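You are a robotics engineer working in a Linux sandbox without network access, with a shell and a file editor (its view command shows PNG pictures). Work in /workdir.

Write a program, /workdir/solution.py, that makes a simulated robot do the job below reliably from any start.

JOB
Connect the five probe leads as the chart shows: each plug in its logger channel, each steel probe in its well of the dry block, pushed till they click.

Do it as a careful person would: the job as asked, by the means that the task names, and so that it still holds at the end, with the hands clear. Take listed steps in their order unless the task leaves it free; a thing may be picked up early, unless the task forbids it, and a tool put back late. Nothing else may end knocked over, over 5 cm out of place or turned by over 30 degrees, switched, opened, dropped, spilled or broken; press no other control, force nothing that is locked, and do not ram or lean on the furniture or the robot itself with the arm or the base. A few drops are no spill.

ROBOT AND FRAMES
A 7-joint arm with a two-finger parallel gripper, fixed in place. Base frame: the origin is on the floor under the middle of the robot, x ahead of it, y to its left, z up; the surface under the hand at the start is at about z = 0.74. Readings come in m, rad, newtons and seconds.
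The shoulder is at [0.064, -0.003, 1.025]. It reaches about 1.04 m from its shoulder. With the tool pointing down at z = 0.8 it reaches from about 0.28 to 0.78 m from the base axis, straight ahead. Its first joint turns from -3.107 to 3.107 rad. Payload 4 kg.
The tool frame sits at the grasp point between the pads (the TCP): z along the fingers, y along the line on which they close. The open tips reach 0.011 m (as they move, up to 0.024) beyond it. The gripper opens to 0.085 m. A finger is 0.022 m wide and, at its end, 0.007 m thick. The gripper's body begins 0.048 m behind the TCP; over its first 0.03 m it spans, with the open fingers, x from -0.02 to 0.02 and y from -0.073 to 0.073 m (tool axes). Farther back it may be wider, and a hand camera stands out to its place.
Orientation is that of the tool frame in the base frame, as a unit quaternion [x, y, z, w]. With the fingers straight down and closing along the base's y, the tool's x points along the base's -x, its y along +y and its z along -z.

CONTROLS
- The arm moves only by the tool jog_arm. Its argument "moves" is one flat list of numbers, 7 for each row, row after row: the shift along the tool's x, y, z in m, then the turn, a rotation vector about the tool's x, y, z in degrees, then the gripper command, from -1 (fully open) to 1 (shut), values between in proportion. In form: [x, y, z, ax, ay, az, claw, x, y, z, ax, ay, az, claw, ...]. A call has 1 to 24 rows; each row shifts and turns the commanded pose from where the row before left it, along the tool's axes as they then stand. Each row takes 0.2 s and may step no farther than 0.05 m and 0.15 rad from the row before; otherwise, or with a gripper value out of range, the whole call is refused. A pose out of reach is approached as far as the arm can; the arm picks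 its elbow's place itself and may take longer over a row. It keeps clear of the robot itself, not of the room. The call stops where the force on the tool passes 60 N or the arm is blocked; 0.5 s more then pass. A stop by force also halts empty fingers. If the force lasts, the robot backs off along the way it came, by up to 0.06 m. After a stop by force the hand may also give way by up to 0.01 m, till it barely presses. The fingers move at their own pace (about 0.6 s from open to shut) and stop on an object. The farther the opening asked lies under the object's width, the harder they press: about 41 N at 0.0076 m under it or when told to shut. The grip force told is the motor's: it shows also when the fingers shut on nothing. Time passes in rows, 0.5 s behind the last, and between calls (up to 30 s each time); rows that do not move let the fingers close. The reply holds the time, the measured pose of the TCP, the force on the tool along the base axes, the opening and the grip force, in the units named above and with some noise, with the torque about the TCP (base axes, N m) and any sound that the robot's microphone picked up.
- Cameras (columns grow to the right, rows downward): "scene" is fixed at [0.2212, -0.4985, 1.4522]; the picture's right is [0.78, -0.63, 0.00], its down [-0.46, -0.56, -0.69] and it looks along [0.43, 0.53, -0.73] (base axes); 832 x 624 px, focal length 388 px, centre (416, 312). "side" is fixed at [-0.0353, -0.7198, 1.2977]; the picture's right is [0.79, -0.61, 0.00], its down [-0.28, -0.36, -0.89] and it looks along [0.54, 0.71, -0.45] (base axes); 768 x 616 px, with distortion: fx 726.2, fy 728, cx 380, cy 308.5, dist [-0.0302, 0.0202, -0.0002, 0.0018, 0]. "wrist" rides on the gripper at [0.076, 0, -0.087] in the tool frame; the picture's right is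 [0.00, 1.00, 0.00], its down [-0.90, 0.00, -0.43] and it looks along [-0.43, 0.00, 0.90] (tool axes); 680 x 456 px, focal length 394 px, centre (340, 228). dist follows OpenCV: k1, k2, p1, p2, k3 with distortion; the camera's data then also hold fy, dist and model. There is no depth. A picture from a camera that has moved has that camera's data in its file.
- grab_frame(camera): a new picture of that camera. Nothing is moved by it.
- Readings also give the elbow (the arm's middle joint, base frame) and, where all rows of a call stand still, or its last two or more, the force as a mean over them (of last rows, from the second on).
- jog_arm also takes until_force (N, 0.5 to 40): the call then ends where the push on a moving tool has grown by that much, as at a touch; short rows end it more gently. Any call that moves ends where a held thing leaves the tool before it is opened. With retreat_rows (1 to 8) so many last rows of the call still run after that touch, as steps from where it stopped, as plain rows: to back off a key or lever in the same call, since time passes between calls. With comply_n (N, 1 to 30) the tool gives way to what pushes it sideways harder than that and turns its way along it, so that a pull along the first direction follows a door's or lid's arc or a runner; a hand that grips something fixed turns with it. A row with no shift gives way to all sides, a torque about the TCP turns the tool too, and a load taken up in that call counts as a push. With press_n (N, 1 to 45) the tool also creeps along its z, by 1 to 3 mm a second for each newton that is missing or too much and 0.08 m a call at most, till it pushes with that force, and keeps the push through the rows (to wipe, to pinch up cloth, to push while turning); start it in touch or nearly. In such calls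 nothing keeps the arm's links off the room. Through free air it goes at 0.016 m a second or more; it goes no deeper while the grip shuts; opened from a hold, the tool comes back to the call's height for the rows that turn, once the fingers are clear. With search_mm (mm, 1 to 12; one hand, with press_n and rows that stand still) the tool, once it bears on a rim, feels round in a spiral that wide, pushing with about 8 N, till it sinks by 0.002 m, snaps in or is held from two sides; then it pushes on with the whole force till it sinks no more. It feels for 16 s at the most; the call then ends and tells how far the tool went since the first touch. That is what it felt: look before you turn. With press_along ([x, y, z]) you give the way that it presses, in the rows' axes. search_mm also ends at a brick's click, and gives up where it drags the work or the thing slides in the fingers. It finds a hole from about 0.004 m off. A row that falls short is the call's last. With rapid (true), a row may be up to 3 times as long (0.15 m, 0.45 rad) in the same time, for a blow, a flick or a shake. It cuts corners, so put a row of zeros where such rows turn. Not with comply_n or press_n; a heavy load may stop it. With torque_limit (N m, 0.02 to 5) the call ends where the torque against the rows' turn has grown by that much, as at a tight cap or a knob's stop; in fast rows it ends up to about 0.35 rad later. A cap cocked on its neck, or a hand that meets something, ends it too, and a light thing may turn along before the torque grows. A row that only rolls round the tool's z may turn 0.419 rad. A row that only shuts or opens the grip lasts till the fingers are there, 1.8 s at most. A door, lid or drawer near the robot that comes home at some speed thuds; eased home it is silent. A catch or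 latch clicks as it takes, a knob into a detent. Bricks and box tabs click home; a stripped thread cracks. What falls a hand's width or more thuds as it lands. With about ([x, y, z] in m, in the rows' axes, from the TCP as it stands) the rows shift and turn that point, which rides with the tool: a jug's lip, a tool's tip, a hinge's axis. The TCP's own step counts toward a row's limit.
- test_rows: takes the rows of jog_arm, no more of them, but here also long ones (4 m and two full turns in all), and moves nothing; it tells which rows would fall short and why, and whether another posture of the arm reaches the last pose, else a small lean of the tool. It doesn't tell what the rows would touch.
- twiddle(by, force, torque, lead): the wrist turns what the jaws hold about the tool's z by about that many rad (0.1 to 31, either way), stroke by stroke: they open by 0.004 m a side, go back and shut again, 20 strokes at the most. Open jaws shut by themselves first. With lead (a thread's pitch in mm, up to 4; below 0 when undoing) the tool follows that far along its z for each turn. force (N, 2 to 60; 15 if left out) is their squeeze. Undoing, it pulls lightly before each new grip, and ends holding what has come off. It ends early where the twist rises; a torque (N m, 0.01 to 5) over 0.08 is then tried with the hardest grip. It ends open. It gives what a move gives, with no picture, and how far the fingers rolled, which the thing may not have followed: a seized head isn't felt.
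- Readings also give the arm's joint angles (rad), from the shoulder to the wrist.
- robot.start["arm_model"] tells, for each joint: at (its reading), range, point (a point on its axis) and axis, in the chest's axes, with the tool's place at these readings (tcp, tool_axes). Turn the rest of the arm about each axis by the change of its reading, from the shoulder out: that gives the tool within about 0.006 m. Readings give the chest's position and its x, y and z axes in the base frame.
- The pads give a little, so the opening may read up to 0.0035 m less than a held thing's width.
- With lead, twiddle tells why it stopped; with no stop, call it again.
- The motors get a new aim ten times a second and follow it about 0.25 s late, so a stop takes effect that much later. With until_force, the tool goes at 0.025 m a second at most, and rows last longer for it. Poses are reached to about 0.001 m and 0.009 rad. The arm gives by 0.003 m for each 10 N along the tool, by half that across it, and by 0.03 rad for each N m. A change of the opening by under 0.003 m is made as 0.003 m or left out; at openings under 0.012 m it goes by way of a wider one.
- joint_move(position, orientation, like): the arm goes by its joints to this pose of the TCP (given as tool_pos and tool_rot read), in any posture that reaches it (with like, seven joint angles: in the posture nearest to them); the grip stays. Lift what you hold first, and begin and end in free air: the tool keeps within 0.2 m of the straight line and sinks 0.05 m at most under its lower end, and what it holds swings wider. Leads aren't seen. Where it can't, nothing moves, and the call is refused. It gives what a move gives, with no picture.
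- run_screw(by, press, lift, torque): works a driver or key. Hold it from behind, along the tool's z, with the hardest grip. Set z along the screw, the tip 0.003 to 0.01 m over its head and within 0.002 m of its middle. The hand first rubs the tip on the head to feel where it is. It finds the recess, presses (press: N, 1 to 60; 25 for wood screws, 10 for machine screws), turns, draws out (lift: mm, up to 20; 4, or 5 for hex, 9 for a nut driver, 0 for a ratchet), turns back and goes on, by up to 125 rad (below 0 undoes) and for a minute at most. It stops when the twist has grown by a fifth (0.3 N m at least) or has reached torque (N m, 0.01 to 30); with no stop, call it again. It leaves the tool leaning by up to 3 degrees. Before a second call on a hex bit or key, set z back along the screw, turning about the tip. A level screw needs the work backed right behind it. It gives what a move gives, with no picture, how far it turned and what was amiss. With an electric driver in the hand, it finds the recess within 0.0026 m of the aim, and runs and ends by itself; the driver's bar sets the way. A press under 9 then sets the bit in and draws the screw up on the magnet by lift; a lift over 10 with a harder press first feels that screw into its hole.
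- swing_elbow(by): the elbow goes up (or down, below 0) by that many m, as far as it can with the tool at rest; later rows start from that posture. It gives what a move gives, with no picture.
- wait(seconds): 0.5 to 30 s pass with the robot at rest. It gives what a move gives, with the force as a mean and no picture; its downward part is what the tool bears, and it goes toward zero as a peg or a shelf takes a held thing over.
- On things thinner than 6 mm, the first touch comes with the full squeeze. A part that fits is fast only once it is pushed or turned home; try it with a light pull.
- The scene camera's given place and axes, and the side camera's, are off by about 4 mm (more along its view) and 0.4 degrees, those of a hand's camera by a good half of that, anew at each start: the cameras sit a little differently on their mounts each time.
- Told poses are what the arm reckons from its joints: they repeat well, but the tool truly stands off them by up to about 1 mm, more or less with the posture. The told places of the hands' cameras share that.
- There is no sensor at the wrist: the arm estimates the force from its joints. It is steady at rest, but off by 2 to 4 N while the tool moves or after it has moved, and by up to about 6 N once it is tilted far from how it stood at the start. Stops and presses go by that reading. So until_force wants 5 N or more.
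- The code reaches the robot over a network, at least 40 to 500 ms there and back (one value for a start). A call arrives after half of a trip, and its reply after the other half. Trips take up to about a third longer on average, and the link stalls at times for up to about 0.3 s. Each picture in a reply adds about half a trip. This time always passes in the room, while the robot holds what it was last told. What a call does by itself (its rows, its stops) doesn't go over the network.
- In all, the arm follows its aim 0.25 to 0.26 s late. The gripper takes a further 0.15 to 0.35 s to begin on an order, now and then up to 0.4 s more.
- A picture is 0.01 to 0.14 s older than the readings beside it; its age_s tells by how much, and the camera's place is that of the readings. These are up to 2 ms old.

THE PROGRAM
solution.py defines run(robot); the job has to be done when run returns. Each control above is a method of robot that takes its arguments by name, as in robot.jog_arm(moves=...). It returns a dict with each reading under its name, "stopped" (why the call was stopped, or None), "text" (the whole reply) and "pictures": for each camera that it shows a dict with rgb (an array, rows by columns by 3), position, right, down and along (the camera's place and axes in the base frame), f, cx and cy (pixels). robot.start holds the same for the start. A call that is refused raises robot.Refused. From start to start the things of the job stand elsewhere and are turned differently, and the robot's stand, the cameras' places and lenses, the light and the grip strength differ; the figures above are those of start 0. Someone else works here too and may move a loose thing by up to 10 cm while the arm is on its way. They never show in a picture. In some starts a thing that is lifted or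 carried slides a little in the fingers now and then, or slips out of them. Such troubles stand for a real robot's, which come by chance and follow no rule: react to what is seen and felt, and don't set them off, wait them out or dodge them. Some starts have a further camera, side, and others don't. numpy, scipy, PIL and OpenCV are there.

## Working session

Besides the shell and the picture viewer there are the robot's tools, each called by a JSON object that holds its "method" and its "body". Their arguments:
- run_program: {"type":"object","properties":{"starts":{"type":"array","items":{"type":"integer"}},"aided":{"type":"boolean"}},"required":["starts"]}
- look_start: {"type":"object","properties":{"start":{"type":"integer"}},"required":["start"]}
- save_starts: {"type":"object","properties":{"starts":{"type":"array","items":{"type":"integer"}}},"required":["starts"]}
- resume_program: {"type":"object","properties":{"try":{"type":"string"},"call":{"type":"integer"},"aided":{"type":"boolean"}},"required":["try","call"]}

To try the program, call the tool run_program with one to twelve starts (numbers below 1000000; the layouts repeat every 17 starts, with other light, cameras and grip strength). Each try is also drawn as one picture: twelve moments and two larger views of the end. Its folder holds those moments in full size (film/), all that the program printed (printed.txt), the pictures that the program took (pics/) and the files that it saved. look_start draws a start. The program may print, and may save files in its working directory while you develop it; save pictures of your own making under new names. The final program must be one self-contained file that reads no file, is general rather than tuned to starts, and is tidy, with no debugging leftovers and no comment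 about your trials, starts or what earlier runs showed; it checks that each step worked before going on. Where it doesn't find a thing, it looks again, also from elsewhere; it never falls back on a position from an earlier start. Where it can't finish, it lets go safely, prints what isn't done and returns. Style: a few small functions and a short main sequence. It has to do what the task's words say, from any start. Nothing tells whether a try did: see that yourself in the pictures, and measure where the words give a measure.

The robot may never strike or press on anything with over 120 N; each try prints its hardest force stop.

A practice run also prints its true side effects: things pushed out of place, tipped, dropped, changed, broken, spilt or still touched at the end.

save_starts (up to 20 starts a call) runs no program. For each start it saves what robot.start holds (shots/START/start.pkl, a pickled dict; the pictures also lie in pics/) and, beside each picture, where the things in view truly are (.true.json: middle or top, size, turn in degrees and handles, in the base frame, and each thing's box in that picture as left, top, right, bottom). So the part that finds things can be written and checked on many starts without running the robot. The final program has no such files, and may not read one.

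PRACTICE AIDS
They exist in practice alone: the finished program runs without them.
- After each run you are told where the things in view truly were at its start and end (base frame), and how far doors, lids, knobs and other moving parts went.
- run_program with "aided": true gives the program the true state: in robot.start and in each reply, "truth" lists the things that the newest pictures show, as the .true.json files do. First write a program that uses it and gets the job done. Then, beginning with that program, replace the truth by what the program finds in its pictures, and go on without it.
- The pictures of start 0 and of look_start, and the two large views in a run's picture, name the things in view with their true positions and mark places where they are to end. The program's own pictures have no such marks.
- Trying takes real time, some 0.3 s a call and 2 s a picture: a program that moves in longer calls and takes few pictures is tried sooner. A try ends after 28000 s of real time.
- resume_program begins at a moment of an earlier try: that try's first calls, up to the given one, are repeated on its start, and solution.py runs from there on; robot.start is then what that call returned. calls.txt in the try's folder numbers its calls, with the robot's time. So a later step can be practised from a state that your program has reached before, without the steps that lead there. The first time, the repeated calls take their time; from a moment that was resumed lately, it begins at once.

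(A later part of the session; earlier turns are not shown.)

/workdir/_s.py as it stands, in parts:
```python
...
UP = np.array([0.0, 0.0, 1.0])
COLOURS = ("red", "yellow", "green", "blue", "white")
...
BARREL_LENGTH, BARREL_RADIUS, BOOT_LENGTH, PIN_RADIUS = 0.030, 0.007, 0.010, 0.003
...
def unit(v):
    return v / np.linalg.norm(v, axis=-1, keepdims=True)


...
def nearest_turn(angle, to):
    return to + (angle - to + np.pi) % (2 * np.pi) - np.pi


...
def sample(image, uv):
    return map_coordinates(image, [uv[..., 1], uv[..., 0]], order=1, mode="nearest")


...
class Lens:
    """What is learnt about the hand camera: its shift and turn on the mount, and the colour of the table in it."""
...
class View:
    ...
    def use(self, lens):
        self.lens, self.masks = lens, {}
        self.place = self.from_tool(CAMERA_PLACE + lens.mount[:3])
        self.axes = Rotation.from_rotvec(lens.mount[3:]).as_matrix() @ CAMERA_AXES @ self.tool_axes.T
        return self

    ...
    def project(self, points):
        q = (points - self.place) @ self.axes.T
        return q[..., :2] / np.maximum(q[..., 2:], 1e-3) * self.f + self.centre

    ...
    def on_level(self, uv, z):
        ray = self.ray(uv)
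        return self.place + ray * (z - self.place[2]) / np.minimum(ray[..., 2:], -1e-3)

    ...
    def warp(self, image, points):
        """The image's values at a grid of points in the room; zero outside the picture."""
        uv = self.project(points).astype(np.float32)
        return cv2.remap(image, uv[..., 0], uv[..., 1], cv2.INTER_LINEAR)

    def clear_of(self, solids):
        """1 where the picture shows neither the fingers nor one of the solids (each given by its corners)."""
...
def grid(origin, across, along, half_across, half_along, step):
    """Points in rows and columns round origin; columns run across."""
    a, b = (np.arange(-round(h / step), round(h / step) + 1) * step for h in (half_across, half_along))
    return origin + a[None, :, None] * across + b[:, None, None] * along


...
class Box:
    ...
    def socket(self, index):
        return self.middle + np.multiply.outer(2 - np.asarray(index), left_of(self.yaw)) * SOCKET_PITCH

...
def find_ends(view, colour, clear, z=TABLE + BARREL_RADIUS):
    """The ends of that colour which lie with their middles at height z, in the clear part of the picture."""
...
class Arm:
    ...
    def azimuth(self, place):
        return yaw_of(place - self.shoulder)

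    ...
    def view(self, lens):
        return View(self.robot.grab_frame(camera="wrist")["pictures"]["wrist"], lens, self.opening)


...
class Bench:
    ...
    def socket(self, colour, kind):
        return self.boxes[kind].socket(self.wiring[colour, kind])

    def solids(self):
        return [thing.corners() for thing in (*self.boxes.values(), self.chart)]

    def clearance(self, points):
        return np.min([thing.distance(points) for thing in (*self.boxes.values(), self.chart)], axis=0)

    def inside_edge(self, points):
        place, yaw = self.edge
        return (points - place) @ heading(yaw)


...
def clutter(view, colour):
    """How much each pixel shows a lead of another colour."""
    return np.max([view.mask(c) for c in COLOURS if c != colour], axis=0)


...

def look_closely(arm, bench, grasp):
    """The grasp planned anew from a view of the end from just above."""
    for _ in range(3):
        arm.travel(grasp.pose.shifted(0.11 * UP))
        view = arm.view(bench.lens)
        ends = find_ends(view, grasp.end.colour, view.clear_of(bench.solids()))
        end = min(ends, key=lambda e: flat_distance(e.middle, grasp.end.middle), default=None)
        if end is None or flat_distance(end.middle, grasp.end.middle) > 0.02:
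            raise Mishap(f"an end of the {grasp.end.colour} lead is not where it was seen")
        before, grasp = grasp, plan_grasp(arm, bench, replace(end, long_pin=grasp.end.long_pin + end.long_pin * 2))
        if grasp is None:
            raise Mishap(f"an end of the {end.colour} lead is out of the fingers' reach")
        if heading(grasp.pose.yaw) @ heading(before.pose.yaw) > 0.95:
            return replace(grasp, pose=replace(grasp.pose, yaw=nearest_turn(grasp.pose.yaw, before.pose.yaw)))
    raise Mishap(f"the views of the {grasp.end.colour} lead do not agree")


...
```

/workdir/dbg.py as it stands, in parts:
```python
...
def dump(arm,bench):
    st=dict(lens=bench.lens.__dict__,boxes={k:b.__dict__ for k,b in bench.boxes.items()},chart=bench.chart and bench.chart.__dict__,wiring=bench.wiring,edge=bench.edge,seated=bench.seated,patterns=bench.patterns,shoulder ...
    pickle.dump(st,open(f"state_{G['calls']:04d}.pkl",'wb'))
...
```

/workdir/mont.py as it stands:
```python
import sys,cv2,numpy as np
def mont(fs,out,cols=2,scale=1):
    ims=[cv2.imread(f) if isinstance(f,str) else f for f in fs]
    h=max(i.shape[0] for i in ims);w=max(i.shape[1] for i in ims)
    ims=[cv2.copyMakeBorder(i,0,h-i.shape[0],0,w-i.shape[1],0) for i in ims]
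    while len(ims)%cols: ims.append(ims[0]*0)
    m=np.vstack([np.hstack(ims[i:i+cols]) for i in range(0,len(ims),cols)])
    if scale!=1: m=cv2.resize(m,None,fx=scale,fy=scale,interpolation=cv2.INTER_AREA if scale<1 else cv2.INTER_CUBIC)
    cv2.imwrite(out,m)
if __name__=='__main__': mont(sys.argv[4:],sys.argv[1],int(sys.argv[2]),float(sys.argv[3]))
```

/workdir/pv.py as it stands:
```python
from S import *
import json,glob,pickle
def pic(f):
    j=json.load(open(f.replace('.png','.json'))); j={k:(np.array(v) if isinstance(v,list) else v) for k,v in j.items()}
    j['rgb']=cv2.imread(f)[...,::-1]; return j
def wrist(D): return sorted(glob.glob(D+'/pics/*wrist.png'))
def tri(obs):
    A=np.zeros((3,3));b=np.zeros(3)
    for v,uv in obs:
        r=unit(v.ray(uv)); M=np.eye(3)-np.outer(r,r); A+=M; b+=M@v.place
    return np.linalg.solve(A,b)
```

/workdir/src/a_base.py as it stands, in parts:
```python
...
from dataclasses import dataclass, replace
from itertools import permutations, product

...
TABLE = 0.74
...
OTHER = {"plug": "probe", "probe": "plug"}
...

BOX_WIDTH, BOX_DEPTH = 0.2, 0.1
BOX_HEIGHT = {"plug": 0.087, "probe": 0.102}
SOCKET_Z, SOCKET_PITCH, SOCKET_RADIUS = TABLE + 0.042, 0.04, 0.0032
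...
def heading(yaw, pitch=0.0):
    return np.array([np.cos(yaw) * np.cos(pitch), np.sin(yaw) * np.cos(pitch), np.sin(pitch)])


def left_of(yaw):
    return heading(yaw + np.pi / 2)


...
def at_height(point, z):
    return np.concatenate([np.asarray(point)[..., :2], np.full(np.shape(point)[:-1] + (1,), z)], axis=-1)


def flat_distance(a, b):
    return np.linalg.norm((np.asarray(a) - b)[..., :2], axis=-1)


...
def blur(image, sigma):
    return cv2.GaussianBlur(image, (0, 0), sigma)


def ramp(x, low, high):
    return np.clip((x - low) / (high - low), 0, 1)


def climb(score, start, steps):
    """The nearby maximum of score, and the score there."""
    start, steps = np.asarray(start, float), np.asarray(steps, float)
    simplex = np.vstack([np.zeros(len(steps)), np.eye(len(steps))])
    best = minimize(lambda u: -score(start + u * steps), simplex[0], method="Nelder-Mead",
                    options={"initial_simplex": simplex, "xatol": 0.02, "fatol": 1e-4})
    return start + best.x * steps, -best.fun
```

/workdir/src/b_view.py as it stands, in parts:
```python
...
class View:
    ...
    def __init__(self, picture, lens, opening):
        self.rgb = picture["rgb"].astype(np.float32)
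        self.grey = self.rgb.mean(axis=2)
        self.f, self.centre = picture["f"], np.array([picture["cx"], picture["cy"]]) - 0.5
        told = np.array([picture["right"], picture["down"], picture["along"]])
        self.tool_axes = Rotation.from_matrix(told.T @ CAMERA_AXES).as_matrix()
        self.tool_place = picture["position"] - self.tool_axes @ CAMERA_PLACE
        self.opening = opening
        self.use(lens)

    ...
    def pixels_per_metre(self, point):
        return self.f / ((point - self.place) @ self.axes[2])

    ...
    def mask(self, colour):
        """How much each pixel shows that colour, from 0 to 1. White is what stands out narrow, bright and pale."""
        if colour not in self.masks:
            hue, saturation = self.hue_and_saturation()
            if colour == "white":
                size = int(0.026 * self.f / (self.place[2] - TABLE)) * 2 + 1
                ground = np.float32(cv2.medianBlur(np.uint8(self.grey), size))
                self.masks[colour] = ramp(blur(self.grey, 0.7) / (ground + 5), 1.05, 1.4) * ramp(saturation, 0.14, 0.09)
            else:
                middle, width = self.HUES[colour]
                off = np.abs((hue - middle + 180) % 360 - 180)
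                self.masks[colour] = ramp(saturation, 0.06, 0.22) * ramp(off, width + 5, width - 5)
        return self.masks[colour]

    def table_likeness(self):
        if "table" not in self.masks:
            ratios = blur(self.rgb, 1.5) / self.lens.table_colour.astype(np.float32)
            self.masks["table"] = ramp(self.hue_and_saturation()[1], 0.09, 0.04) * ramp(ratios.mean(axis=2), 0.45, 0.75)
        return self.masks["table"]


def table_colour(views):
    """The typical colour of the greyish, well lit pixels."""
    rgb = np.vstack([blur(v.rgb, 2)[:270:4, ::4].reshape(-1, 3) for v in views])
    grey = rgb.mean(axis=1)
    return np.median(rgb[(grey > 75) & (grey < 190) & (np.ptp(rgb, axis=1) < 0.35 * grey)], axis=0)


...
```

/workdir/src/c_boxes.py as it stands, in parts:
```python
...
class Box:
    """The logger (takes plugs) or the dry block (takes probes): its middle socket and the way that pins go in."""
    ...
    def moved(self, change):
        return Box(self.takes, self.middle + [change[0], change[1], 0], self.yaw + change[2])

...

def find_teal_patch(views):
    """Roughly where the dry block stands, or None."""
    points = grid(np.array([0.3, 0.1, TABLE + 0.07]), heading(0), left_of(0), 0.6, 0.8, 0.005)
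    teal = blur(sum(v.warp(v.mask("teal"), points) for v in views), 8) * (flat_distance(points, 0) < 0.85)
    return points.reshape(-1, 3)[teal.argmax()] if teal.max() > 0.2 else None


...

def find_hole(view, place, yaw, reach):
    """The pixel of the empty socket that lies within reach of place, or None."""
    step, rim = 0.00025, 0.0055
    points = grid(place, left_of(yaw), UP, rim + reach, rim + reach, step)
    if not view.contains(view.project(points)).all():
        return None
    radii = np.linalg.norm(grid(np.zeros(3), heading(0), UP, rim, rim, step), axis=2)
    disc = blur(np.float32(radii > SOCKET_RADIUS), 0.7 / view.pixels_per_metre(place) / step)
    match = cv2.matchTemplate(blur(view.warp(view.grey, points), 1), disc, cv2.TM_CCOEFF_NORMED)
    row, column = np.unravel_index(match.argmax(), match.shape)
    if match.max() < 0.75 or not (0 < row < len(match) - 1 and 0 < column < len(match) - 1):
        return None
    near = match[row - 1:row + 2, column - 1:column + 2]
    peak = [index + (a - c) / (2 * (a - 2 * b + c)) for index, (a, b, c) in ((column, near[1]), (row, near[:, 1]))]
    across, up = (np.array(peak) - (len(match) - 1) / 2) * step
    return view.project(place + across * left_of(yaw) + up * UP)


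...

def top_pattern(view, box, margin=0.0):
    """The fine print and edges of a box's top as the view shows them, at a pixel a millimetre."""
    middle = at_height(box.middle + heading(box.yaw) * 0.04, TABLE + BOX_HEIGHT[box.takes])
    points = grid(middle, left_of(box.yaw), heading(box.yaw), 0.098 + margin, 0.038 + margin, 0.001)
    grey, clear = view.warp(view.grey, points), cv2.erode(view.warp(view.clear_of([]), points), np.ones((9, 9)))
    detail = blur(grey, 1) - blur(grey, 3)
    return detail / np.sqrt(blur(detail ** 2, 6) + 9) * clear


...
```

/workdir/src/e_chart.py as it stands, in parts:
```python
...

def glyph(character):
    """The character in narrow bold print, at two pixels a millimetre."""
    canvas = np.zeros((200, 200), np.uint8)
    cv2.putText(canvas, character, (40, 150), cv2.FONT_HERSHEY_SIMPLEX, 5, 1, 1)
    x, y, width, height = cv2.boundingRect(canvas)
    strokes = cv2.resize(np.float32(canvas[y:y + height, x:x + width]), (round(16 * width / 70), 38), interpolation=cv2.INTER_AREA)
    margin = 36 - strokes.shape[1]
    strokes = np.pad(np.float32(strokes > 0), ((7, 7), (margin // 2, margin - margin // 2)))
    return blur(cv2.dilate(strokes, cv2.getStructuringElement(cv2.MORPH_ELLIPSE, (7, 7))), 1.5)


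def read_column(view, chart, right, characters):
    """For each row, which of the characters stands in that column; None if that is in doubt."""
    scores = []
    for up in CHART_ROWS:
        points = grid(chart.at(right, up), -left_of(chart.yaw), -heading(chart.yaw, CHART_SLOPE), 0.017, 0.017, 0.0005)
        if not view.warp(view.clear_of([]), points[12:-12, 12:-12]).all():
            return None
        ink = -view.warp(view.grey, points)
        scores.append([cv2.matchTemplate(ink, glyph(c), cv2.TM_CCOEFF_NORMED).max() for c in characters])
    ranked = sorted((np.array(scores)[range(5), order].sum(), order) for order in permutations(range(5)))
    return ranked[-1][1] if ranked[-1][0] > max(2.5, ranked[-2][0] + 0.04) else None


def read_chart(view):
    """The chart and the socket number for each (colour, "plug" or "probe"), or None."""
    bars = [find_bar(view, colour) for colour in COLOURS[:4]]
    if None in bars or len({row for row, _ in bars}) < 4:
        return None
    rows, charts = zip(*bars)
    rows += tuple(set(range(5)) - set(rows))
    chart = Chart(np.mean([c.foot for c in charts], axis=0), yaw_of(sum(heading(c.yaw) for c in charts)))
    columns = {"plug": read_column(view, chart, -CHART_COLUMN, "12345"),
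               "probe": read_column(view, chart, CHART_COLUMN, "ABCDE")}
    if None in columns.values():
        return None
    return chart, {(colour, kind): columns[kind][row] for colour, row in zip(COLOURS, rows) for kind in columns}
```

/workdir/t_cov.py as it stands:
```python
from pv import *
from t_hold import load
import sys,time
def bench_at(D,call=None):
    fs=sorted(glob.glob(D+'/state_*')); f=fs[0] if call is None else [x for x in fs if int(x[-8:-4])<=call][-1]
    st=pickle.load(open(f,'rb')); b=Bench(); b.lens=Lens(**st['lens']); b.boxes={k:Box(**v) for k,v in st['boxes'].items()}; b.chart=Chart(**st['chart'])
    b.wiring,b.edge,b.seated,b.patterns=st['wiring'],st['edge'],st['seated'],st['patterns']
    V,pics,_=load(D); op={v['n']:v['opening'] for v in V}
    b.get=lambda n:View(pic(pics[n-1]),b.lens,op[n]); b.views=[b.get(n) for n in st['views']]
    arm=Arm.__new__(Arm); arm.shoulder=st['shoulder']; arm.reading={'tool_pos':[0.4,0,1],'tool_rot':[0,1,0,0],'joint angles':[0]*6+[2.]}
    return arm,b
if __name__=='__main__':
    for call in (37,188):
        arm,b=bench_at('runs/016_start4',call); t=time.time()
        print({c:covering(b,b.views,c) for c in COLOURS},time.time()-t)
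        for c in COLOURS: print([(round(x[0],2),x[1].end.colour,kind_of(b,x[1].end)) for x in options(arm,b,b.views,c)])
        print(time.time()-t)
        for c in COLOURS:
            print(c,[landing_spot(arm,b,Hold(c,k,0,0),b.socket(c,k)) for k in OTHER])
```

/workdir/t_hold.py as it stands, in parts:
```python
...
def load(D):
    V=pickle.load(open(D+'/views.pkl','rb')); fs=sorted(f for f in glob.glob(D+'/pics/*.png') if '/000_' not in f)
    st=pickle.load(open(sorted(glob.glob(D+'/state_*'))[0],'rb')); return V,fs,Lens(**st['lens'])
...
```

View /workdir/v/a.png

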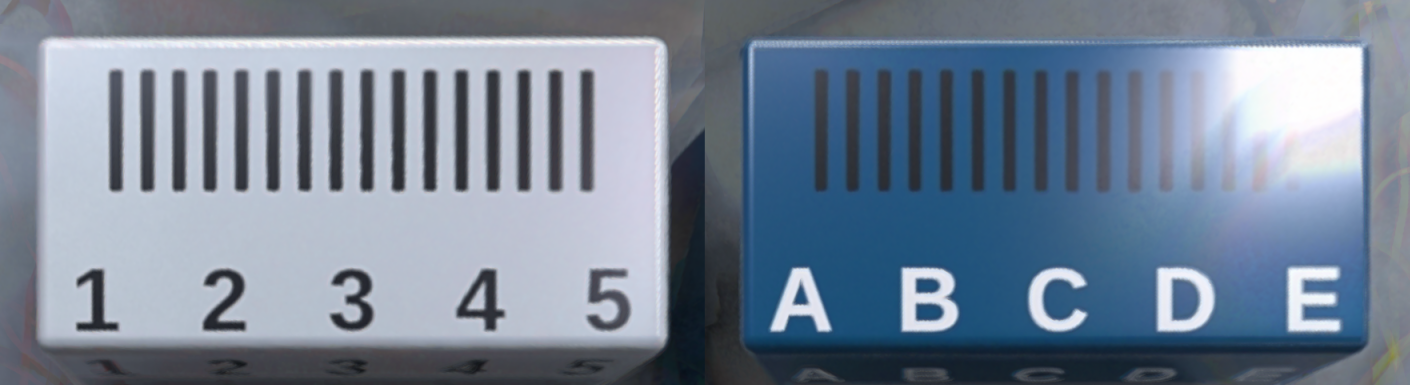

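```bash
cd /workdir
python3 - <<'E'
p='/workdir/src/c_boxes.py'; s=open(p).read()
a=s.index("def find_teal_patch"); b=s.index("def find_hole")
s=s[:a]+'''def glyph(character):
    """The character in narrow bold print, 22 mm high, at two pixels a millimetre."""
    canvas = np.zeros((200, 200), np.uint8)
    cv2.putText(canvas, character, (40, 150), cv2.FONT_HERSHEY_SIMPLEX, 5, 1, 1)
    x, y, width, height = cv2.boundingRect(canvas)
    strokes = cv2.resize(np.float32(canvas[y:y + height, x:x + width]), (round(16 * width / 70), 38), interpolation=cv2.INTER_AREA)
    margin = 36 - strokes.shape[1]
    strokes = np.pad(np.float32(strokes > 0), ((7, 7), (margin // 2, margin - margin // 2)))
    return blur(cv2.dilate(strokes, cv2.getStructuringElement(cv2.MORPH_ELLIPSE, (7, 7))), 1.5)


def fine_detail(image):
    detail = blur(image, 1) - blur(image, 3)
    return detail / np.sqrt(blur(detail ** 2, 6) + 9)


@cache
def printed_top(takes):
    """The vent slots and the sockets' labels on a box's top, at a pixel a millimetre, the front edge below."""
    across, behind = np.meshgrid(np.arange(-95, 96), np.arange(94, 3, -1))
    slots = ramp(np.abs(across % 9.85 - 4.925), 2.65, 1.65) * (np.abs(across) < 78) * ramp(np.abs(behind - 69.3), 19.5, 18.5)
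    half_width, ink = (10, -1) if takes == "plug" else (13, 1)
    labels = np.zeros((91, 191))
    for index, label in enumerate(LABELS[takes]):
        column = 15 + 40 * index
        labels[67:89, column - half_width:column + half_width + 1] = cv2.resize(glyph(label), (2 * half_width + 1, 22))
    return fine_detail(np.float32(100 * (ink * labels - slots)))


def seen_top(view, box, margin=0.0):
    """What the view shows where printed_top would lie, and that far round it."""
    middle = at_height(box.middle + heading(box.yaw) * 0.049, TABLE + BOX_HEIGHT[box.takes])
    points = grid(middle, -left_of(box.yaw), -heading(box.yaw), 0.095 + margin, 0.045 + margin, 0.001)
    return fine_detail(view.warp(view.rgb, points)[..., 2]) * cv2.erode(view.warp(view.clear_of([]), points), np.ones((9, 9)))


def top_likeness(view, box):
    """How well the view shows the box's top there: the slots and the labels count alike."""
    pairs = zip(*(np.split(top, [55]) for top in (seen_top(view, box), printed_top(box.takes))))
    return np.mean([np.sum(seen * printed) / np.sqrt(np.sum(seen ** 2) * np.sum(printed ** 2) + 1) for seen, printed in pairs])


def find_top(view, box, reach, turn):
    """The likeness and the box that fit the view best, within that reach and turn of the given box."""
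    def best_shift(angle):
        turned = box.moved([0, 0, angle])
        match = cv2.matchTemplate(seen_top(view, turned, reach), printed_top(box.takes), cv2.TM_CCORR)
        along, across = reach - np.array(np.unravel_index(match.argmax(), match.shape)) * 0.001
        return match.max(), [*(along * heading(turned.yaw) + across * left_of(turned.yaw))[:2], angle]

    start = max(map(best_shift, np.arange(-turn, turn, 0.035)))[1]
    change, likeness = climb(lambda change: top_likeness(view, box.moved(change)), start, [0.001, 0.001, 0.01])
    return likeness, box.moved(change)


'''+s[b:s.index("def top_pattern")].rstrip()+"\n"
open(p,'w').write(s)
p='/workdir/src/e_chart.py'; s=open(p).read()
s=s[:s.index("def glyph")]+s[s.index("def read_column"):]
s=s.replace('"12345")','LABELS["plug"])').replace('"ABCDE")','LABELS["probe"])')
open(p,'w').write(s)
p='/workdir/src/a_base.py'; s=open(p).read()
s=s.replace("from itertools","from functools import cache\nfrom itertools").replace('BOX_WIDTH, BOX_DEPTH =','LABELS = {"plug": "12345", "probe": "ABCDE"}\nBOX_WIDTH, BOX_DEPTH =')
open(p,'w').write(s)
E
cat > t_box.py <<'E'
from t_cov import *
def tbox(t,k):
    y=np.radians(t['yaw']+90); c=np.array(t['centre']); y+=np.pi*(heading(y)@c<0); return Box(k,at_height(c-0.05*heading(y),SOCKET_Z),y)
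NAME={'plug':'probe logger','probe':'dry block'}
if __name__=='__main__':
  for s in (0,1,2,3,4,5,8,10,13):
    D=f'runs/017_start{s}'; arm,b=bench_at(D); V,_,_=load(D); T=V[10]['truth']; out=[]; t0=time.time()
    for k in OTHER:
        tb=tbox(T[NAME[k]],k)
        for n in (1,2,3):
            v=b.get(n).use(Lens(np.zeros(6),b.lens.table_colour)); m=v.on_level(v.centre-[0,70],TABLE+0.09)
            sc,box=find_top(v,Box(k,at_height(m,SOCKET_Z),arm.azimuth(m)),0.25,1.2)
            out.append('%.2f%s'%(sc,'*' if flat_distance(box.middle,tb.middle)<0.007 else '~' if flat_distance(box.middle,tb.middle)<0.05 else 'o' if flat_distance(box.middle,tbox(T[NAME[OTHER[k]]],k).middle)<0.05 else ' '))
        out.append('|')
    print(s,*out,round(time.time()-t0))
E
python3 t_box.py
```

```text
0 0.79* 0.84* 0.34o | 0.27  0.44* 0.88* | 25
1 0.84* 0.68* 0.15  | 0.29  0.79* 0.16  | 25
2 0.20  0.86* 0.85* | 0.14  0.29  0.83* | 23
3 0.81* 0.69* 0.08  | 0.31o 0.80* 0.11  | 24
4 0.22  0.82* 0.82* | 0.12  0.34o 0.87* | 25
5 0.24~ 0.86* 0.86* | 0.28o 0.29o 0.91* | 24
8 0.74* 0.80* 0.26  | 0.48~ 0.61* 0.58* | 23
10 0.28~ 0.81* 0.78* | 0.18  0.24  0.78* | 23
13 0.16  0.81* 0.85* | 0.14  0.29o 0.58* | 22
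```

```bash
cd /workdir && python3 - <<'E'
from t_box import *
for s in (0,1,2,3,4,5,8,10,13):
    D=f'runs/017_start{s}'; arm,b=bench_at(D); V,_,_=load(D); R={'plug':[],'probe':[]}
    for v in V:
        if not('check_box' in v['stack'] or v['stack'][-2:]==['find_boxes','look_at']) or v['n']<4: continue
        w=b.get(v['n']); 
        if w.tool_place[2]>1.0: continue
        k=min(OTHER,key=lambda k:flat_distance(b.boxes[k].middle,w.tool_place)); 
        if s in(0,13): ref=tbox(v['truth'][NAME[k]],k)
        else: ref=b.boxes[k]
        sc,box=find_top(w,ref,0.03,0.2); d=box.middle-ref.middle
        R[k].append([sc,d@heading(ref.yaw)*1000,d@left_of(ref.yaw)*1000,np.degrees(box.yaw-ref.yaw)])
    print(s,*[f"{k} min {np.array(r)[:,0].min():.2f} med {np.median(r,axis=0).round(2)} mad {np.median(np.abs(r-np.median(r,axis=0)),axis=0)[1:].round(2)}" for k,r in R.items()])
E
```

```text
0 plug min 0.73 med [ 0.81 -1.97  1.52  0.56] mad [0.2  0.09 0.02] probe min 0.79 med [ 0.8  -1.73  0.92  0.68] mad [0.21 0.16 0.01]
1 plug min 0.78 med [ 0.8   0.09  0.57 -0.1 ] mad [0.1  0.11 0.01] probe min 0.80 med [0.81 0.24 0.13 0.17] mad [0.09 0.07 0.02]
2 plug min 0.79 med [ 0.8   0.17  0.6  -0.32] mad [0.05 0.48 0.12] probe min 0.81 med [ 0.82 -0.71 -1.11  0.13] mad [0.29 0.1  0.05]
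3 plug min 0.77 med [ 0.8  -0.14 -0.19 -0.14] mad [0.25 0.41 0.03] probe min 0.79 med [ 0.8  -0.77 -0.73  0.1 ] mad [0.14 0.12 0.04]
4 plug min 0.79 med [ 0.8  -0.06 -0.3  -0.05] mad [0.11 0.23 0.  ] probe min 0.78 med [ 0.8   1.87  1.8  -1.55] mad [2.54 2.48 1.67]
5 plug min 0.77 med [ 0.77 -0.02  0.24  0.04] mad [0.17 0.18 0.13] probe min 0.81 med [ 0.82 -0.07 -0.85  0.34] mad [0.07 0.16 0.01]
8 plug min 0.73 med [ 0.77 -0.43  0.65  0.  ] mad [0.15 0.16 0.04] probe min 0.79 med [ 0.8  -0.35  0.23  0.16] mad [0.21 0.04 0.03]
10 plug min 0.76 med [ 0.76 -0.11  0.84 -0.18] mad [0.09 0.15 0.03] probe min 0.78 med [ 0.79 -0.23 -0.36  0.22] mad [0.07 0.17 0.01]
13 plug min 0.77 med [ 0.81 -0.58 -0.11 -0.13] mad [0.34 0.26 0.02] probe min 0.70 med [ 0.72 -0.44 -0.49  0.25] mad [0.11 0.18 0.07]
```

```bash
cd /workdir && cat > t_end.py <<'E'
from t_box import *
import _s,os
from multiprocessing import Pool
def tend(t,k):
    y=np.radians(t['yaw']-90); c=np.array(t['centre'])
    return c,y
def truth_end(T,c,kind):
    t=T.get(f'{c} {kind}'); L=T.get(f'{c} lead')
    if not t: return None
    m=np.array(t['centre']); y=np.radians(t['yaw']-90)
    if L:
        near=min(np.array(L['corners']),key=lambda p:np.linalg.norm(p-m))
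        if np.linalg.norm(near-m)<0.06 and heading(y)@(m-near)<0: y+=np.pi
    return m-heading(y)*(0.015 if kind=='probe' else 0),y,t['tilt']
def one(D):
    out=[]
    try: arm,b=bench_at(D)
    except Exception: return out
    V,_,_=load(D)
    for v in V:
        st=v['stack']
        if not('survey' in st or 'look_closely' in st or st[-2:]==['choose','look_at']): continue
        w=b.get(v['n']); T=v['truth']
        for k in OTHER:
            if NAME[k] in T: b.boxes[k]=tbox(T[NAME[k]],k)
        clear=w.clear_of(b.solids()); close='look_closely' in st
        for c in COLOURS:
            E=b.ends_in(w,c) if hasattr(b,'ends_in') else [e for e in find_ends(w,c,clear) if b.inside_edge(e.middle)>-0.02 and b.clearance(e.middle)>0]; used=set()
            for kind in OTHER:
                t=truth_end(T,c,kind)
                if t is None: continue
                m,y,tilt=t; uv=w.project(m)
                if m[2]>0.765:
                    for j,e in enumerate(E):
                        if np.linalg.norm(w.project(e.middle)-uv)<25: used.add(j); out.append(('HIGH',D,v['n'],c,kind,uv,e.quality,round(m[2],3)))
                    continue
                hit=[j for j,e in enumerate(E) if flat_distance(e.middle,m)<0.022]
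                vis=w.warp(clear,grid(m-0.008*heading(y),left_of(y),heading(y),0.008,0.032,0.004)).all() and np.linalg.norm(m-w.place)<0.6
                if hit:
                    e=E[hit[0]]; used.add(hit[0]); d=e.middle-m; dy=np.degrees(nearest_turn(e.yaw,y)-y)
                    out.append(('FLIP' if abs(dy)>90 else 'ok',D,v['n'],c,kind,uv,close,d@heading(y)*1000,d@left_of(y)*1000,dy,e.quality,tilt))
                elif vis: out.append(('miss',D,v['n'],c,kind,uv,close,round(np.linalg.norm(m-w.place),2),tilt))
            for j,e in enumerate(E):
                if j not in used: out.append(('FP',D,v['n'],c,'',w.project(e.middle),round(e.quality)))
    return out
def show(rows,f='v/a.png',cols=12):
    from mont import mont
    ims=[]
    for r in rows:
        fs=load(r[1])[1]; im=np.pad(cv2.imread(fs[r[2]-1]),((60,60),(60,60),(0,0))); u,w=np.int32(r[5])
        im=im[w+5:w+115,u+5:u+115].copy(); cv2.putText(im,f'{r[0][0]}{r[1].split("start")[1]}.{r[2]}{r[3][0]}',(2,12),0,0.4,(0,255,255),1); ims.append(im)
    mont(ims+[ims[0]*0]*(-len(ims)%cols),f,cols,1)
if __name__=='__main__':
    t0=time.time(); R=sum(Pool(2).map(one,sys.argv[1:],1),[]); pickle.dump(R,open('v/R.pkl','wb'))
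    from collections import Counter
    print(Counter(r[0] for r in R),time.time()-t0); print('close misses',[(r[1][-2:],r[2],r[3]) for r in R if r[0]=='miss' and r[6]])
    for cl in(0,1):
        A=np.array([r[7:11] for r in R if r[0]=='ok' and r[6]==cl and r[11]==90]); print(cl,len(A),np.median(A,0).round(1),np.percentile(np.abs(A),95,axis=0).round(1))
    print(Counter((r[0],r[3]) for r in R if r[0]!='ok'))
    bad=sorted([r for r in R if r[0]!='ok'],key=lambda r:r[0]); show(bad[::max(1,len(bad)//84+(len(bad)>84))])
E
python3 t_end.py runs/017_start{0,1,2,3,4,5,8,10,13}
```

```text
Counter({'ok': 773, 'miss': 54, 'FLIP': 16, 'FP': 10}) 111.002436876297
close misses [('t0', 64, 'green'), ('t0', 75, 'white'), ('t0', 75, 'white'), ('t0', 83, 'white'), ('t0', 96, 'white'), ('t0', 115, 'white'), ('t1', 76, 'green'), ('t1', 84, 'green'), ('t2', 42, 'blue'), ('t2', 83, 'blue'), ('t2', 90, 'blue'), ('t2', 90, 'blue'), ('t4', 41, 'white'), ('t8', 24, 'white'), ('t8', 42, 'white'), ('t8', 50, 'white'), ('10', 23, 'white'), ('10', 23, 'white'), ('10', 41, 'white')]
0 580 [ -0.7  -0.3   0.3 779.4] [  3.3   2.1   3.3 994.1]
1 154 [   0.2    0.4    0.3 1504.9] [   2.7    2.4    3.2 1676.8]
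Counter({('miss', 'white'): 27, ('miss', 'green'): 20, ('FLIP', 'white'): 15, ('FP', 'white'): 10, ('miss', 'blue'): 4, ('miss', 'red'): 2, ('FLIP', 'green'): 1, ('miss', 'yellow'): 1})
```

View /workdir/v/a.png

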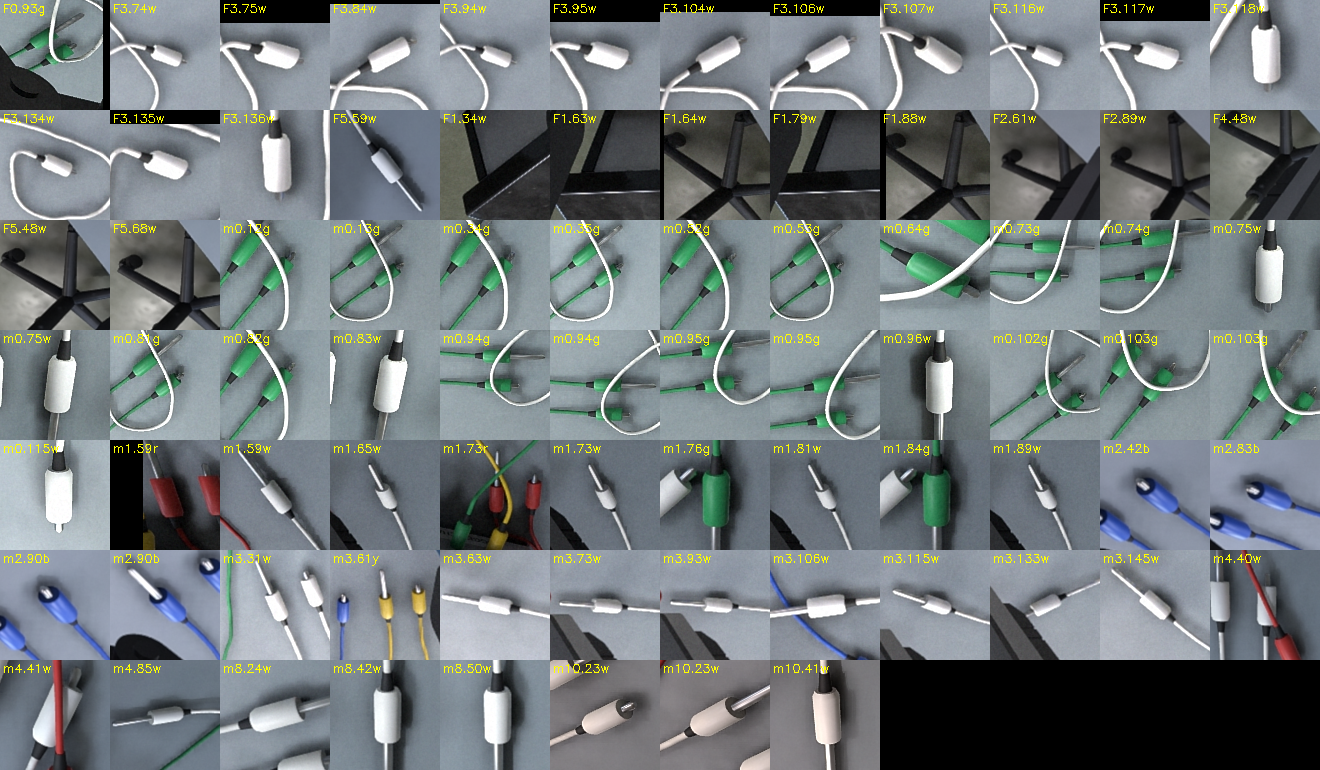

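```bash
cd /workdir && cat > src/d_ends.py <<'E'
# ---------------------------------------------------------------- the ends of the leads

@dataclass
class End:
    """A plug or probe: the middle of its barrel and the way that its pin points."""
    colour: str
    middle: np.ndarray
    yaw: float
    quality: float = 0.0

    def patch(self, half_across, half_along, step=0.001, ahead=0.0):
        return grid(self.middle + ahead * heading(self.yaw), left_of(self.yaw), heading(self.yaw), half_across, half_along, step)


def outline_contrast(view, mask, middle, yaw):
    """By how much the mask is stronger just inside a barrel's outline than just outside."""
    axis, ray = heading(yaw), unit(middle - view.place)
    side, forward = unit(np.cross(axis, ray)), unit(axis - (axis @ ray) * ray)
    bulge = np.cross(side, axis) * -np.sign(axis @ ray)
    flank = np.linspace(-0.011, 0.011, 5)[:, None] * axis + BARREL_RADIUS * side
    face = BARREL_LENGTH / 2 * axis + 0.0055 * (np.outer([-0.8, -0.6, 0.6, 0.8], side) + np.outer([0.6, 0.8, 0.8, 0.6], bulge))
    outward = 0.002 * np.repeat([side, forward], [5, 4], axis=0)
    inside, outside = (sample(mask, view.project(middle + np.multiply.outer([1, -1], np.vstack([flank, face]) + sign * outward)))
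                       for sign in (-1, 1))
    return np.mean(inside - outside)


def tail_evidence(view, end):
    """How well the dark boot, and then a thin line of the lead's colour, show behind the barrel."""
    boot = end.patch(0.008, 0.004, ahead=-BARREL_LENGTH / 2 - 0.005)
    light = cv2.blur(view.warp(view.rgb, boot).max(axis=2), (3, 3))
    darkness = 1 - light[:, 7:10].min() / (light[:, [0, -1]].mean(axis=0).max() + 1)
    cable = view.warp(view.mask(end.colour), end.patch(0.007, 0.003, ahead=-BARREL_LENGTH / 2 - 0.016))
    return darkness + 0.5 * np.mean(cable[:, 3:12].max(axis=1) - cable[:, [0, -1]].min(axis=1))


def fit_end(view, mask, guess):
    """The end whose barrel the mask shows about there and at that height, or None."""
    z, scale = guess.middle[2], view.pixels_per_metre(guess.middle)
    (x, y, yaw), contrast = climb(lambda p: outline_contrast(view, mask, at_height(p, z), p[2]),
                                  [*guess.middle[:2], guess.yaw], [0.002, 0.002, 0.1])
    ends = [End(guess.colour, np.array([x, y, z]), yaw + turn) for turn in (0, np.pi)]
    tails = [tail_evidence(view, end) for end in ends]
    if contrast < np.interp(scale, [800, 1600], [0.4, 0.48]) or max(tails) < 0.5:
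        return None
    return replace(ends[np.argmax(tails)], quality=contrast * (0.2 + np.ptp(tails)) * scale)


def barrel_mask(view, colour):
    """The colour's mask, carried on under other cables."""
    size = int(0.004 * view.f / (view.place[2] - TABLE)) * 2 + 3
    closed = cv2.morphologyEx(view.mask(colour), cv2.MORPH_CLOSE, cv2.getStructuringElement(cv2.MORPH_ELLIPSE, (size, size)))
    return np.maximum(view.mask(colour), closed * cv2.dilate(view.clutter(colour), np.ones((5, 5))))


def find_ends(view, colour, clear, z=TABLE + BARREL_RADIUS):
    """The ends of that colour which lie with their middles at height z, in the clear part of the picture."""
    mask = barrel_mask(view, colour)
    thickness = cv2.distanceTransform(np.uint8(mask > 0.4) * clear, cv2.DIST_L2, 5)
    seeds = view.on_level(np.argwhere(thickness > 2)[:, ::-1], z)
    radii = thickness[thickness > 2] / view.pixels_per_metre(seeds)
    patches = cv2.connectedComponents(np.uint8(thickness > 2))[1][thickness > 2]
    fitting = (radii > 0.0036) & ~np.isin(patches, patches[radii > 0.016]) & (np.linalg.norm(seeds - view.place, axis=1) < 0.72)
    seeds = seeds[fitting][np.argsort(np.abs(radii[fitting] - BARREL_RADIUS))]
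    mask, guesses, found = blur(mask, 1.2), [], []
    while len(seeds) and len(guesses) < 60:
        middle = seeds[flat_distance(seeds, seeds[0]) < 0.011].mean(axis=0)
        seeds = seeds[flat_distance(seeds, seeds[0]) > 0.011]
        contrast, yaw = max((outline_contrast(view, mask, middle, yaw), yaw) for yaw in np.arange(12) * np.pi / 12)
        guesses.append(End(colour, middle, yaw, contrast))
    for guess in sorted(guesses, key=lambda guess: -guess.quality)[:8]:
        end = fit_end(view, mask, guess) if guess.quality > 0.2 else None
        if end and all(flat_distance(end.middle, other.middle) > 0.012 for other in found):
            found += [end] * int(view.warp(clear, end.patch(0.005, 0.02, 0.005)).all())
    return found
E
python3 - <<'E'
p='/workdir/src/b_view.py'; s=open(p).read()
s=s.replace("ramp(blur(self.grey, 0.7) / (ground + 5), 1.05, 1.4) * ramp(saturation, 0.14, 0.09)","(ramp(blur(self.grey, 0.7), 1.05 * ground + 5, np.minimum(1.4 * ground, 215 + ground / 6) + 7)\n                                      * ramp(saturation, 0.14, 0.09))")
s=s.replace('''    def table_likeness(self):''','''    def clutter(self, colour):
        """How much each pixel shows a lead of another colour."""
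        return np.max([self.mask(other) for other in COLOURS if other != colour], axis=0)

    def table_likeness(self):''')
open(p,'w').write(s)
p='/workdir/t_end.py'; s=open(p).read()
s=s.replace("if np.linalg.norm(near-m)<0.06 and heading(y)@(m-near)<0: y+=np.pi","if np.linalg.norm(near-m)<0.06 and heading(y)@(m-near)<-0.012 and np.linalg.norm(near-m)>0.02 and abs(heading(y)@unit(m-near))>0.9: y+=np.pi")
s=s.replace("d@left_of(y)*1000,dy,e.quality,tilt))","d@left_of(y)*1000,dy,e.quality,tilt,w.warp(w.table_likeness(),e.patch(0.04,0.04,0.004)).mean()))").replace("w.project(e.middle),round(e.quality)))","w.project(e.middle),round(e.quality),w.warp(w.table_likeness(),e.patch(0.04,0.04,0.004)).mean()))")
s+="    print('table ok',np.percentile([r[-1] for r in R if r[0]=='ok'],[0,1,5,20]).round(2),'FP',sorted((round(float(r[-1]),2),r[-2]) for r in R if r[0]=='FP')[-12:])\n"
open(p,'w').write(s)
E
python3 t_end.py runs/017_start{0,1,2,3,4,5,8,10,13}
```

```text
Counter({'ok': 821, 'FP': 33, 'FLIP': 14, 'miss': 9}) 60.69558668136597
close misses [('t4', 41, 'white')]
0 610 [ -0.5  -0.3   0.3 844. ] [   3.1    2.2    2.4 1384. ]
1 172 [   0.5    0.4    0.3 1781.3] [   2.4    2.8    2.8 2313.3]
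Counter({('FP', 'white'): 26, ('FLIP', 'white'): 14, ('miss', 'white'): 9, ('FP', 'red'): 7})
table ok [0.16 0.29 0.48 0.67] FP [(0.33, 127), (0.37, 313), (0.4, 357), (0.45, 276), (0.49, 131), (0.51, 201), (0.72, 170), (0.73, 168), (0.73, 383), (0.74, 167), (0.75, 238), (0.76, 250)]
```

View /workdir/v/a.png

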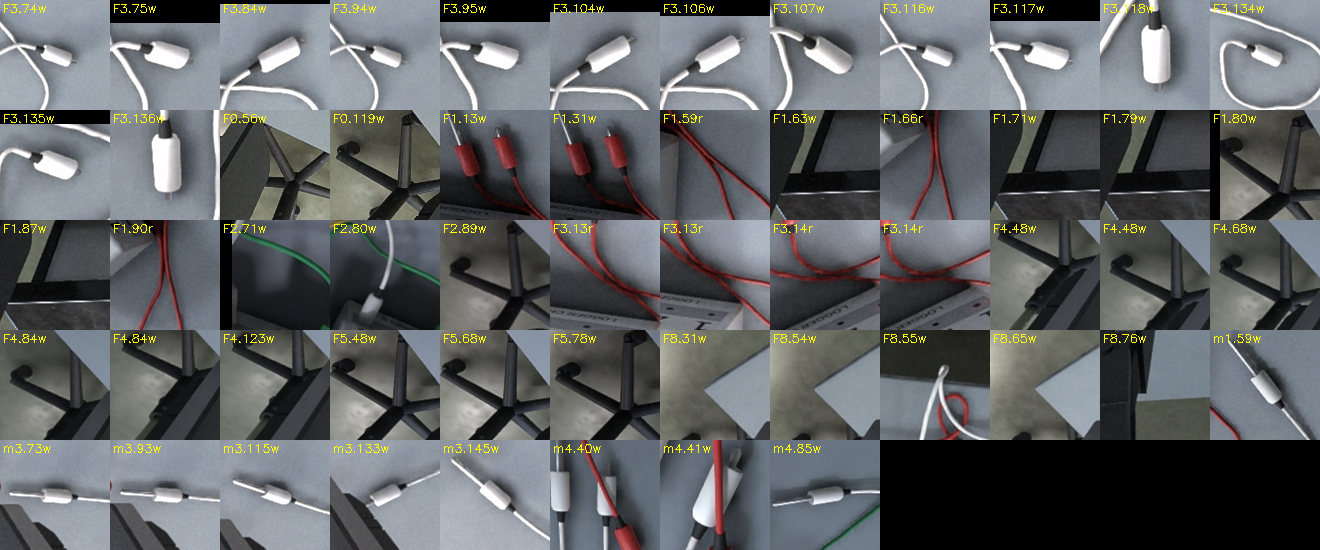

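```bash
cd /workdir && python3 - <<'E'
p='/workdir/src/b_view.py'; s=open(p).read()
s=s.replace('''                self.masks[colour] = (ramp(blur(self.grey, 0.7), 1.05 * ground + 5, np.minimum(1.4 * ground, 215 + ground / 6) + 7)
                                      * ramp(saturation, 0.14, 0.09))''','''                ground = np.maximum(ground, 0.7 * self.lens.table_colour.mean(dtype=np.float32))
                bright = ramp(blur(self.grey, 0.7), 1.05 * ground + 5, np.minimum(1.4 * ground, 215 + ground / 6) + 7)
                self.masks[colour] = bright * ramp(saturation, 0.14, 0.09)''')
s=s.replace("        self.opening = opening\n        self.use(lens)","        self.opening = opening\n        self.use(lens)")
open(p,'w').write(s)
E
cat > t_x.py <<'E'
from t_end import *
def one(s):
    D=f'runs/017_start{s}'; arm,b=bench_at(D); V,_,_=load(D); A=[]; Gs=[]
    for v in V:
        st=v['stack']
        if not('aim' in st or 'check_box' in st): continue
        w=b.get(v['n']); B={k:tbox(v['truth'][NAME[k]],k) for k in OTHER}
        k=min(OTHER,key=lambda k:flat_distance(B[k].middle,w.tool_place+0.05*heading(B[k].yaw)))
        if 'aim' in st:
            sc,box=find_top(w,B[k],0.1,0.3); good=flat_distance(box.middle,B[k].middle)<0.005
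            wrong=max(top_likeness(w,box.moved([*(left_of(box.yaw)*d)[:2],0])) for d in(-0.04,0.04))
            A.append((sc,good,wrong,s,v['n']))
        else:
            box=find_top(w,B[k],0.01,0.05)[1]
            for c in COLOURS:
                t=truth_end(v['truth'],c,k)
                if not t: continue
                for i in range(5):
                    m=box.socket(i)-0.015*heading(box.yaw)
                    if np.linalg.norm(t[0]-m)<0.008 or (i==b.wiring[c,k] and t[0][2]<0.77):
                        g=End(c,m,box.yaw); e=fit_end(w,blur(barrel_mask(w,c),1.2),g); pr=w.warp(barrel_mask(w,c),g.patch(0.004,0.012)).mean()
                        Gs.append((t[0][2]>0.77,c,k,pr,None if e is None else (m-e.middle)@heading(box.yaw)*1000,D,v['n'],w.project(m)))
    return A,Gs
R=Pool(2).map(one,(0,1,2,3,4,5,8,10),1); A=sum((r[0] for r in R),[]); Gs=sum((r[1] for r in R),[])
print(len(A),'lowest',[(round(a[0],2),bool(a[1]),round(a[2],2),*a[3:]) for a in sorted(A)[:8]],'bad',sum(not a[1] for a in A),'min margin',min(a[0]-a[2] for a in A))
for c in COLOURS:
  for k in OTHER:
    g=[x for x in Gs if x[0] and x[1]==c and x[2]==k]; e=[x for x in Gs if not x[0] and x[1]==c and x[2]==k]; ga=[x[4] for x in g if x[4] is not None]
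    print(c,k,len(g),'share',np.percentile([x[3] for x in g],[0,10,50]).round(2),'empty max %.2f'%max([x[3] for x in e] or [0]),'fit',len(ga),np.percentile(ga or [0],[0,10,50,90,100]).round(1))
show([('n',x[5],x[6],x[1],'',x[7]) for x in Gs if x[0] and x[4] is None][:36])
E
python3 t_x.py
```

```text
87 lowest [(np.float64(0.11), False, np.float32(0.08), 0, 49), (np.float64(0.13), False, np.float32(0.11), 2, 27), (np.float64(0.13), False, np.float32(0.12), 4, 119), (np.float64(0.13), False, np.float32(0.11), 4, 117), (np.float64(0.13), False, np.float32(0.12), 4, 118), (np.float64(0.13), False, np.float32(0.08), 0, 107), (np.float64(0.14), False, np.float32(0.15), 10, 70), (np.float64(0.14), False, np.float32(0.09), 5, 64)] bad 28 min margin -0.014312148094177246
red plug 39 share [1. 1. 1.] empty max 0.56 fit 39 [-0.7 -0.6 -0.3 -0.   0.3]
red probe 40 share [1. 1. 1.] empty max 0.00 fit 40 [-0.9 -0.8 -0.5 -0.2 -0.1]
yellow plug 34 share [1. 1. 1.] empty max 0.00 fit 33 [-0.8 -0.5 -0.3  0.6  1.1]
yellow probe 35 share [1. 1. 1.] empty max 0.00 fit 35 [-1.3 -1.1 -0.9  0.5  1.1]
green plug 36 share [0.96 0.99 1.  ] empty max 0.00 fit 33 [-0.7 -0.7 -0.2  0.2  0.4]
green probe 29 share [0.95 0.97 1.  ] empty max 0.00 fit 29 [-0.8 -0.7 -0.4  0.6  0.7]
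blue plug 33 share [0.99 1.   1.  ] empty max 0.02 fit 32 [-0.8 -0.6  0.   0.7  0.9]
blue probe 33 share [1. 1. 1.] empty max 0.06 fit 33 [-1.2 -0.8 -0.3  0.3  1. ]
white plug 21 share [0.3  0.33 0.6 ] empty max 0.02 fit 9 [-1.5 -1.4 -1.2 -1.  -0.8]
white probe 18 share [0. 0. 0.] empty max 0.00 fit 0 [0. 0. 0. 0. 0.]
```

View /workdir/v/a.png

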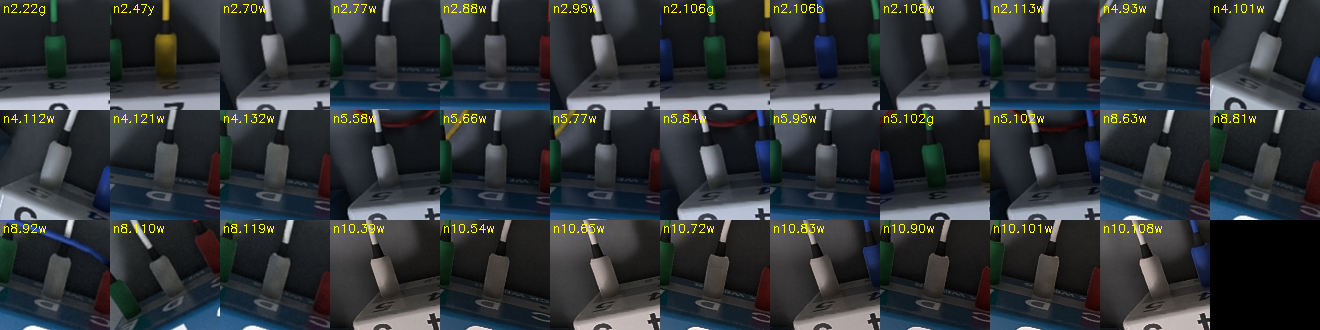

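```bash
cd /workdir && python3 - <<'E'
p='/workdir/src/b_view.py'; s=open(p).read()
s=s.replace("                ground = np.maximum(ground, 0.7 * self.lens.table_colour.mean(dtype=np.float32))\n","")
open(p,'w').write(s)
E
python3 - <<'E'
from t_end import *
from mont import mont
ims=[];fs=[]
for s,n in((0,49),(2,27),(4,117),(5,64),(3,57),(10,36)):
    D=f'runs/017_start{s}'; arm,b=bench_at(D); V,_,_=load(D); v=min([x for x in V if 'aim' in x['stack']],key=lambda x:abs(x['n']-n)); w=b.get(v['n'])
    B={k:tbox(v['truth'][NAME[k]],k) for k in OTHER}; k=min(OTHER,key=lambda k:flat_distance(B[k].middle,w.tool_place+0.05*heading(B[k].yaw))); box=B[k]
    im=w.rgb[...,::-1].astype(np.uint8); f=w.warp(w.rgb,grid(box.middle+0.008*UP,-left_of(box.yaw),-UP,0.11,0.05,0.22/679))[...,::-1]
    ims.append(np.vstack([im,np.clip(f*2,0,255).astype(np.uint8)[:,:680]]))
mont(ims,'v/a.png',3,0.7)
E
```

```text
(no output)
```

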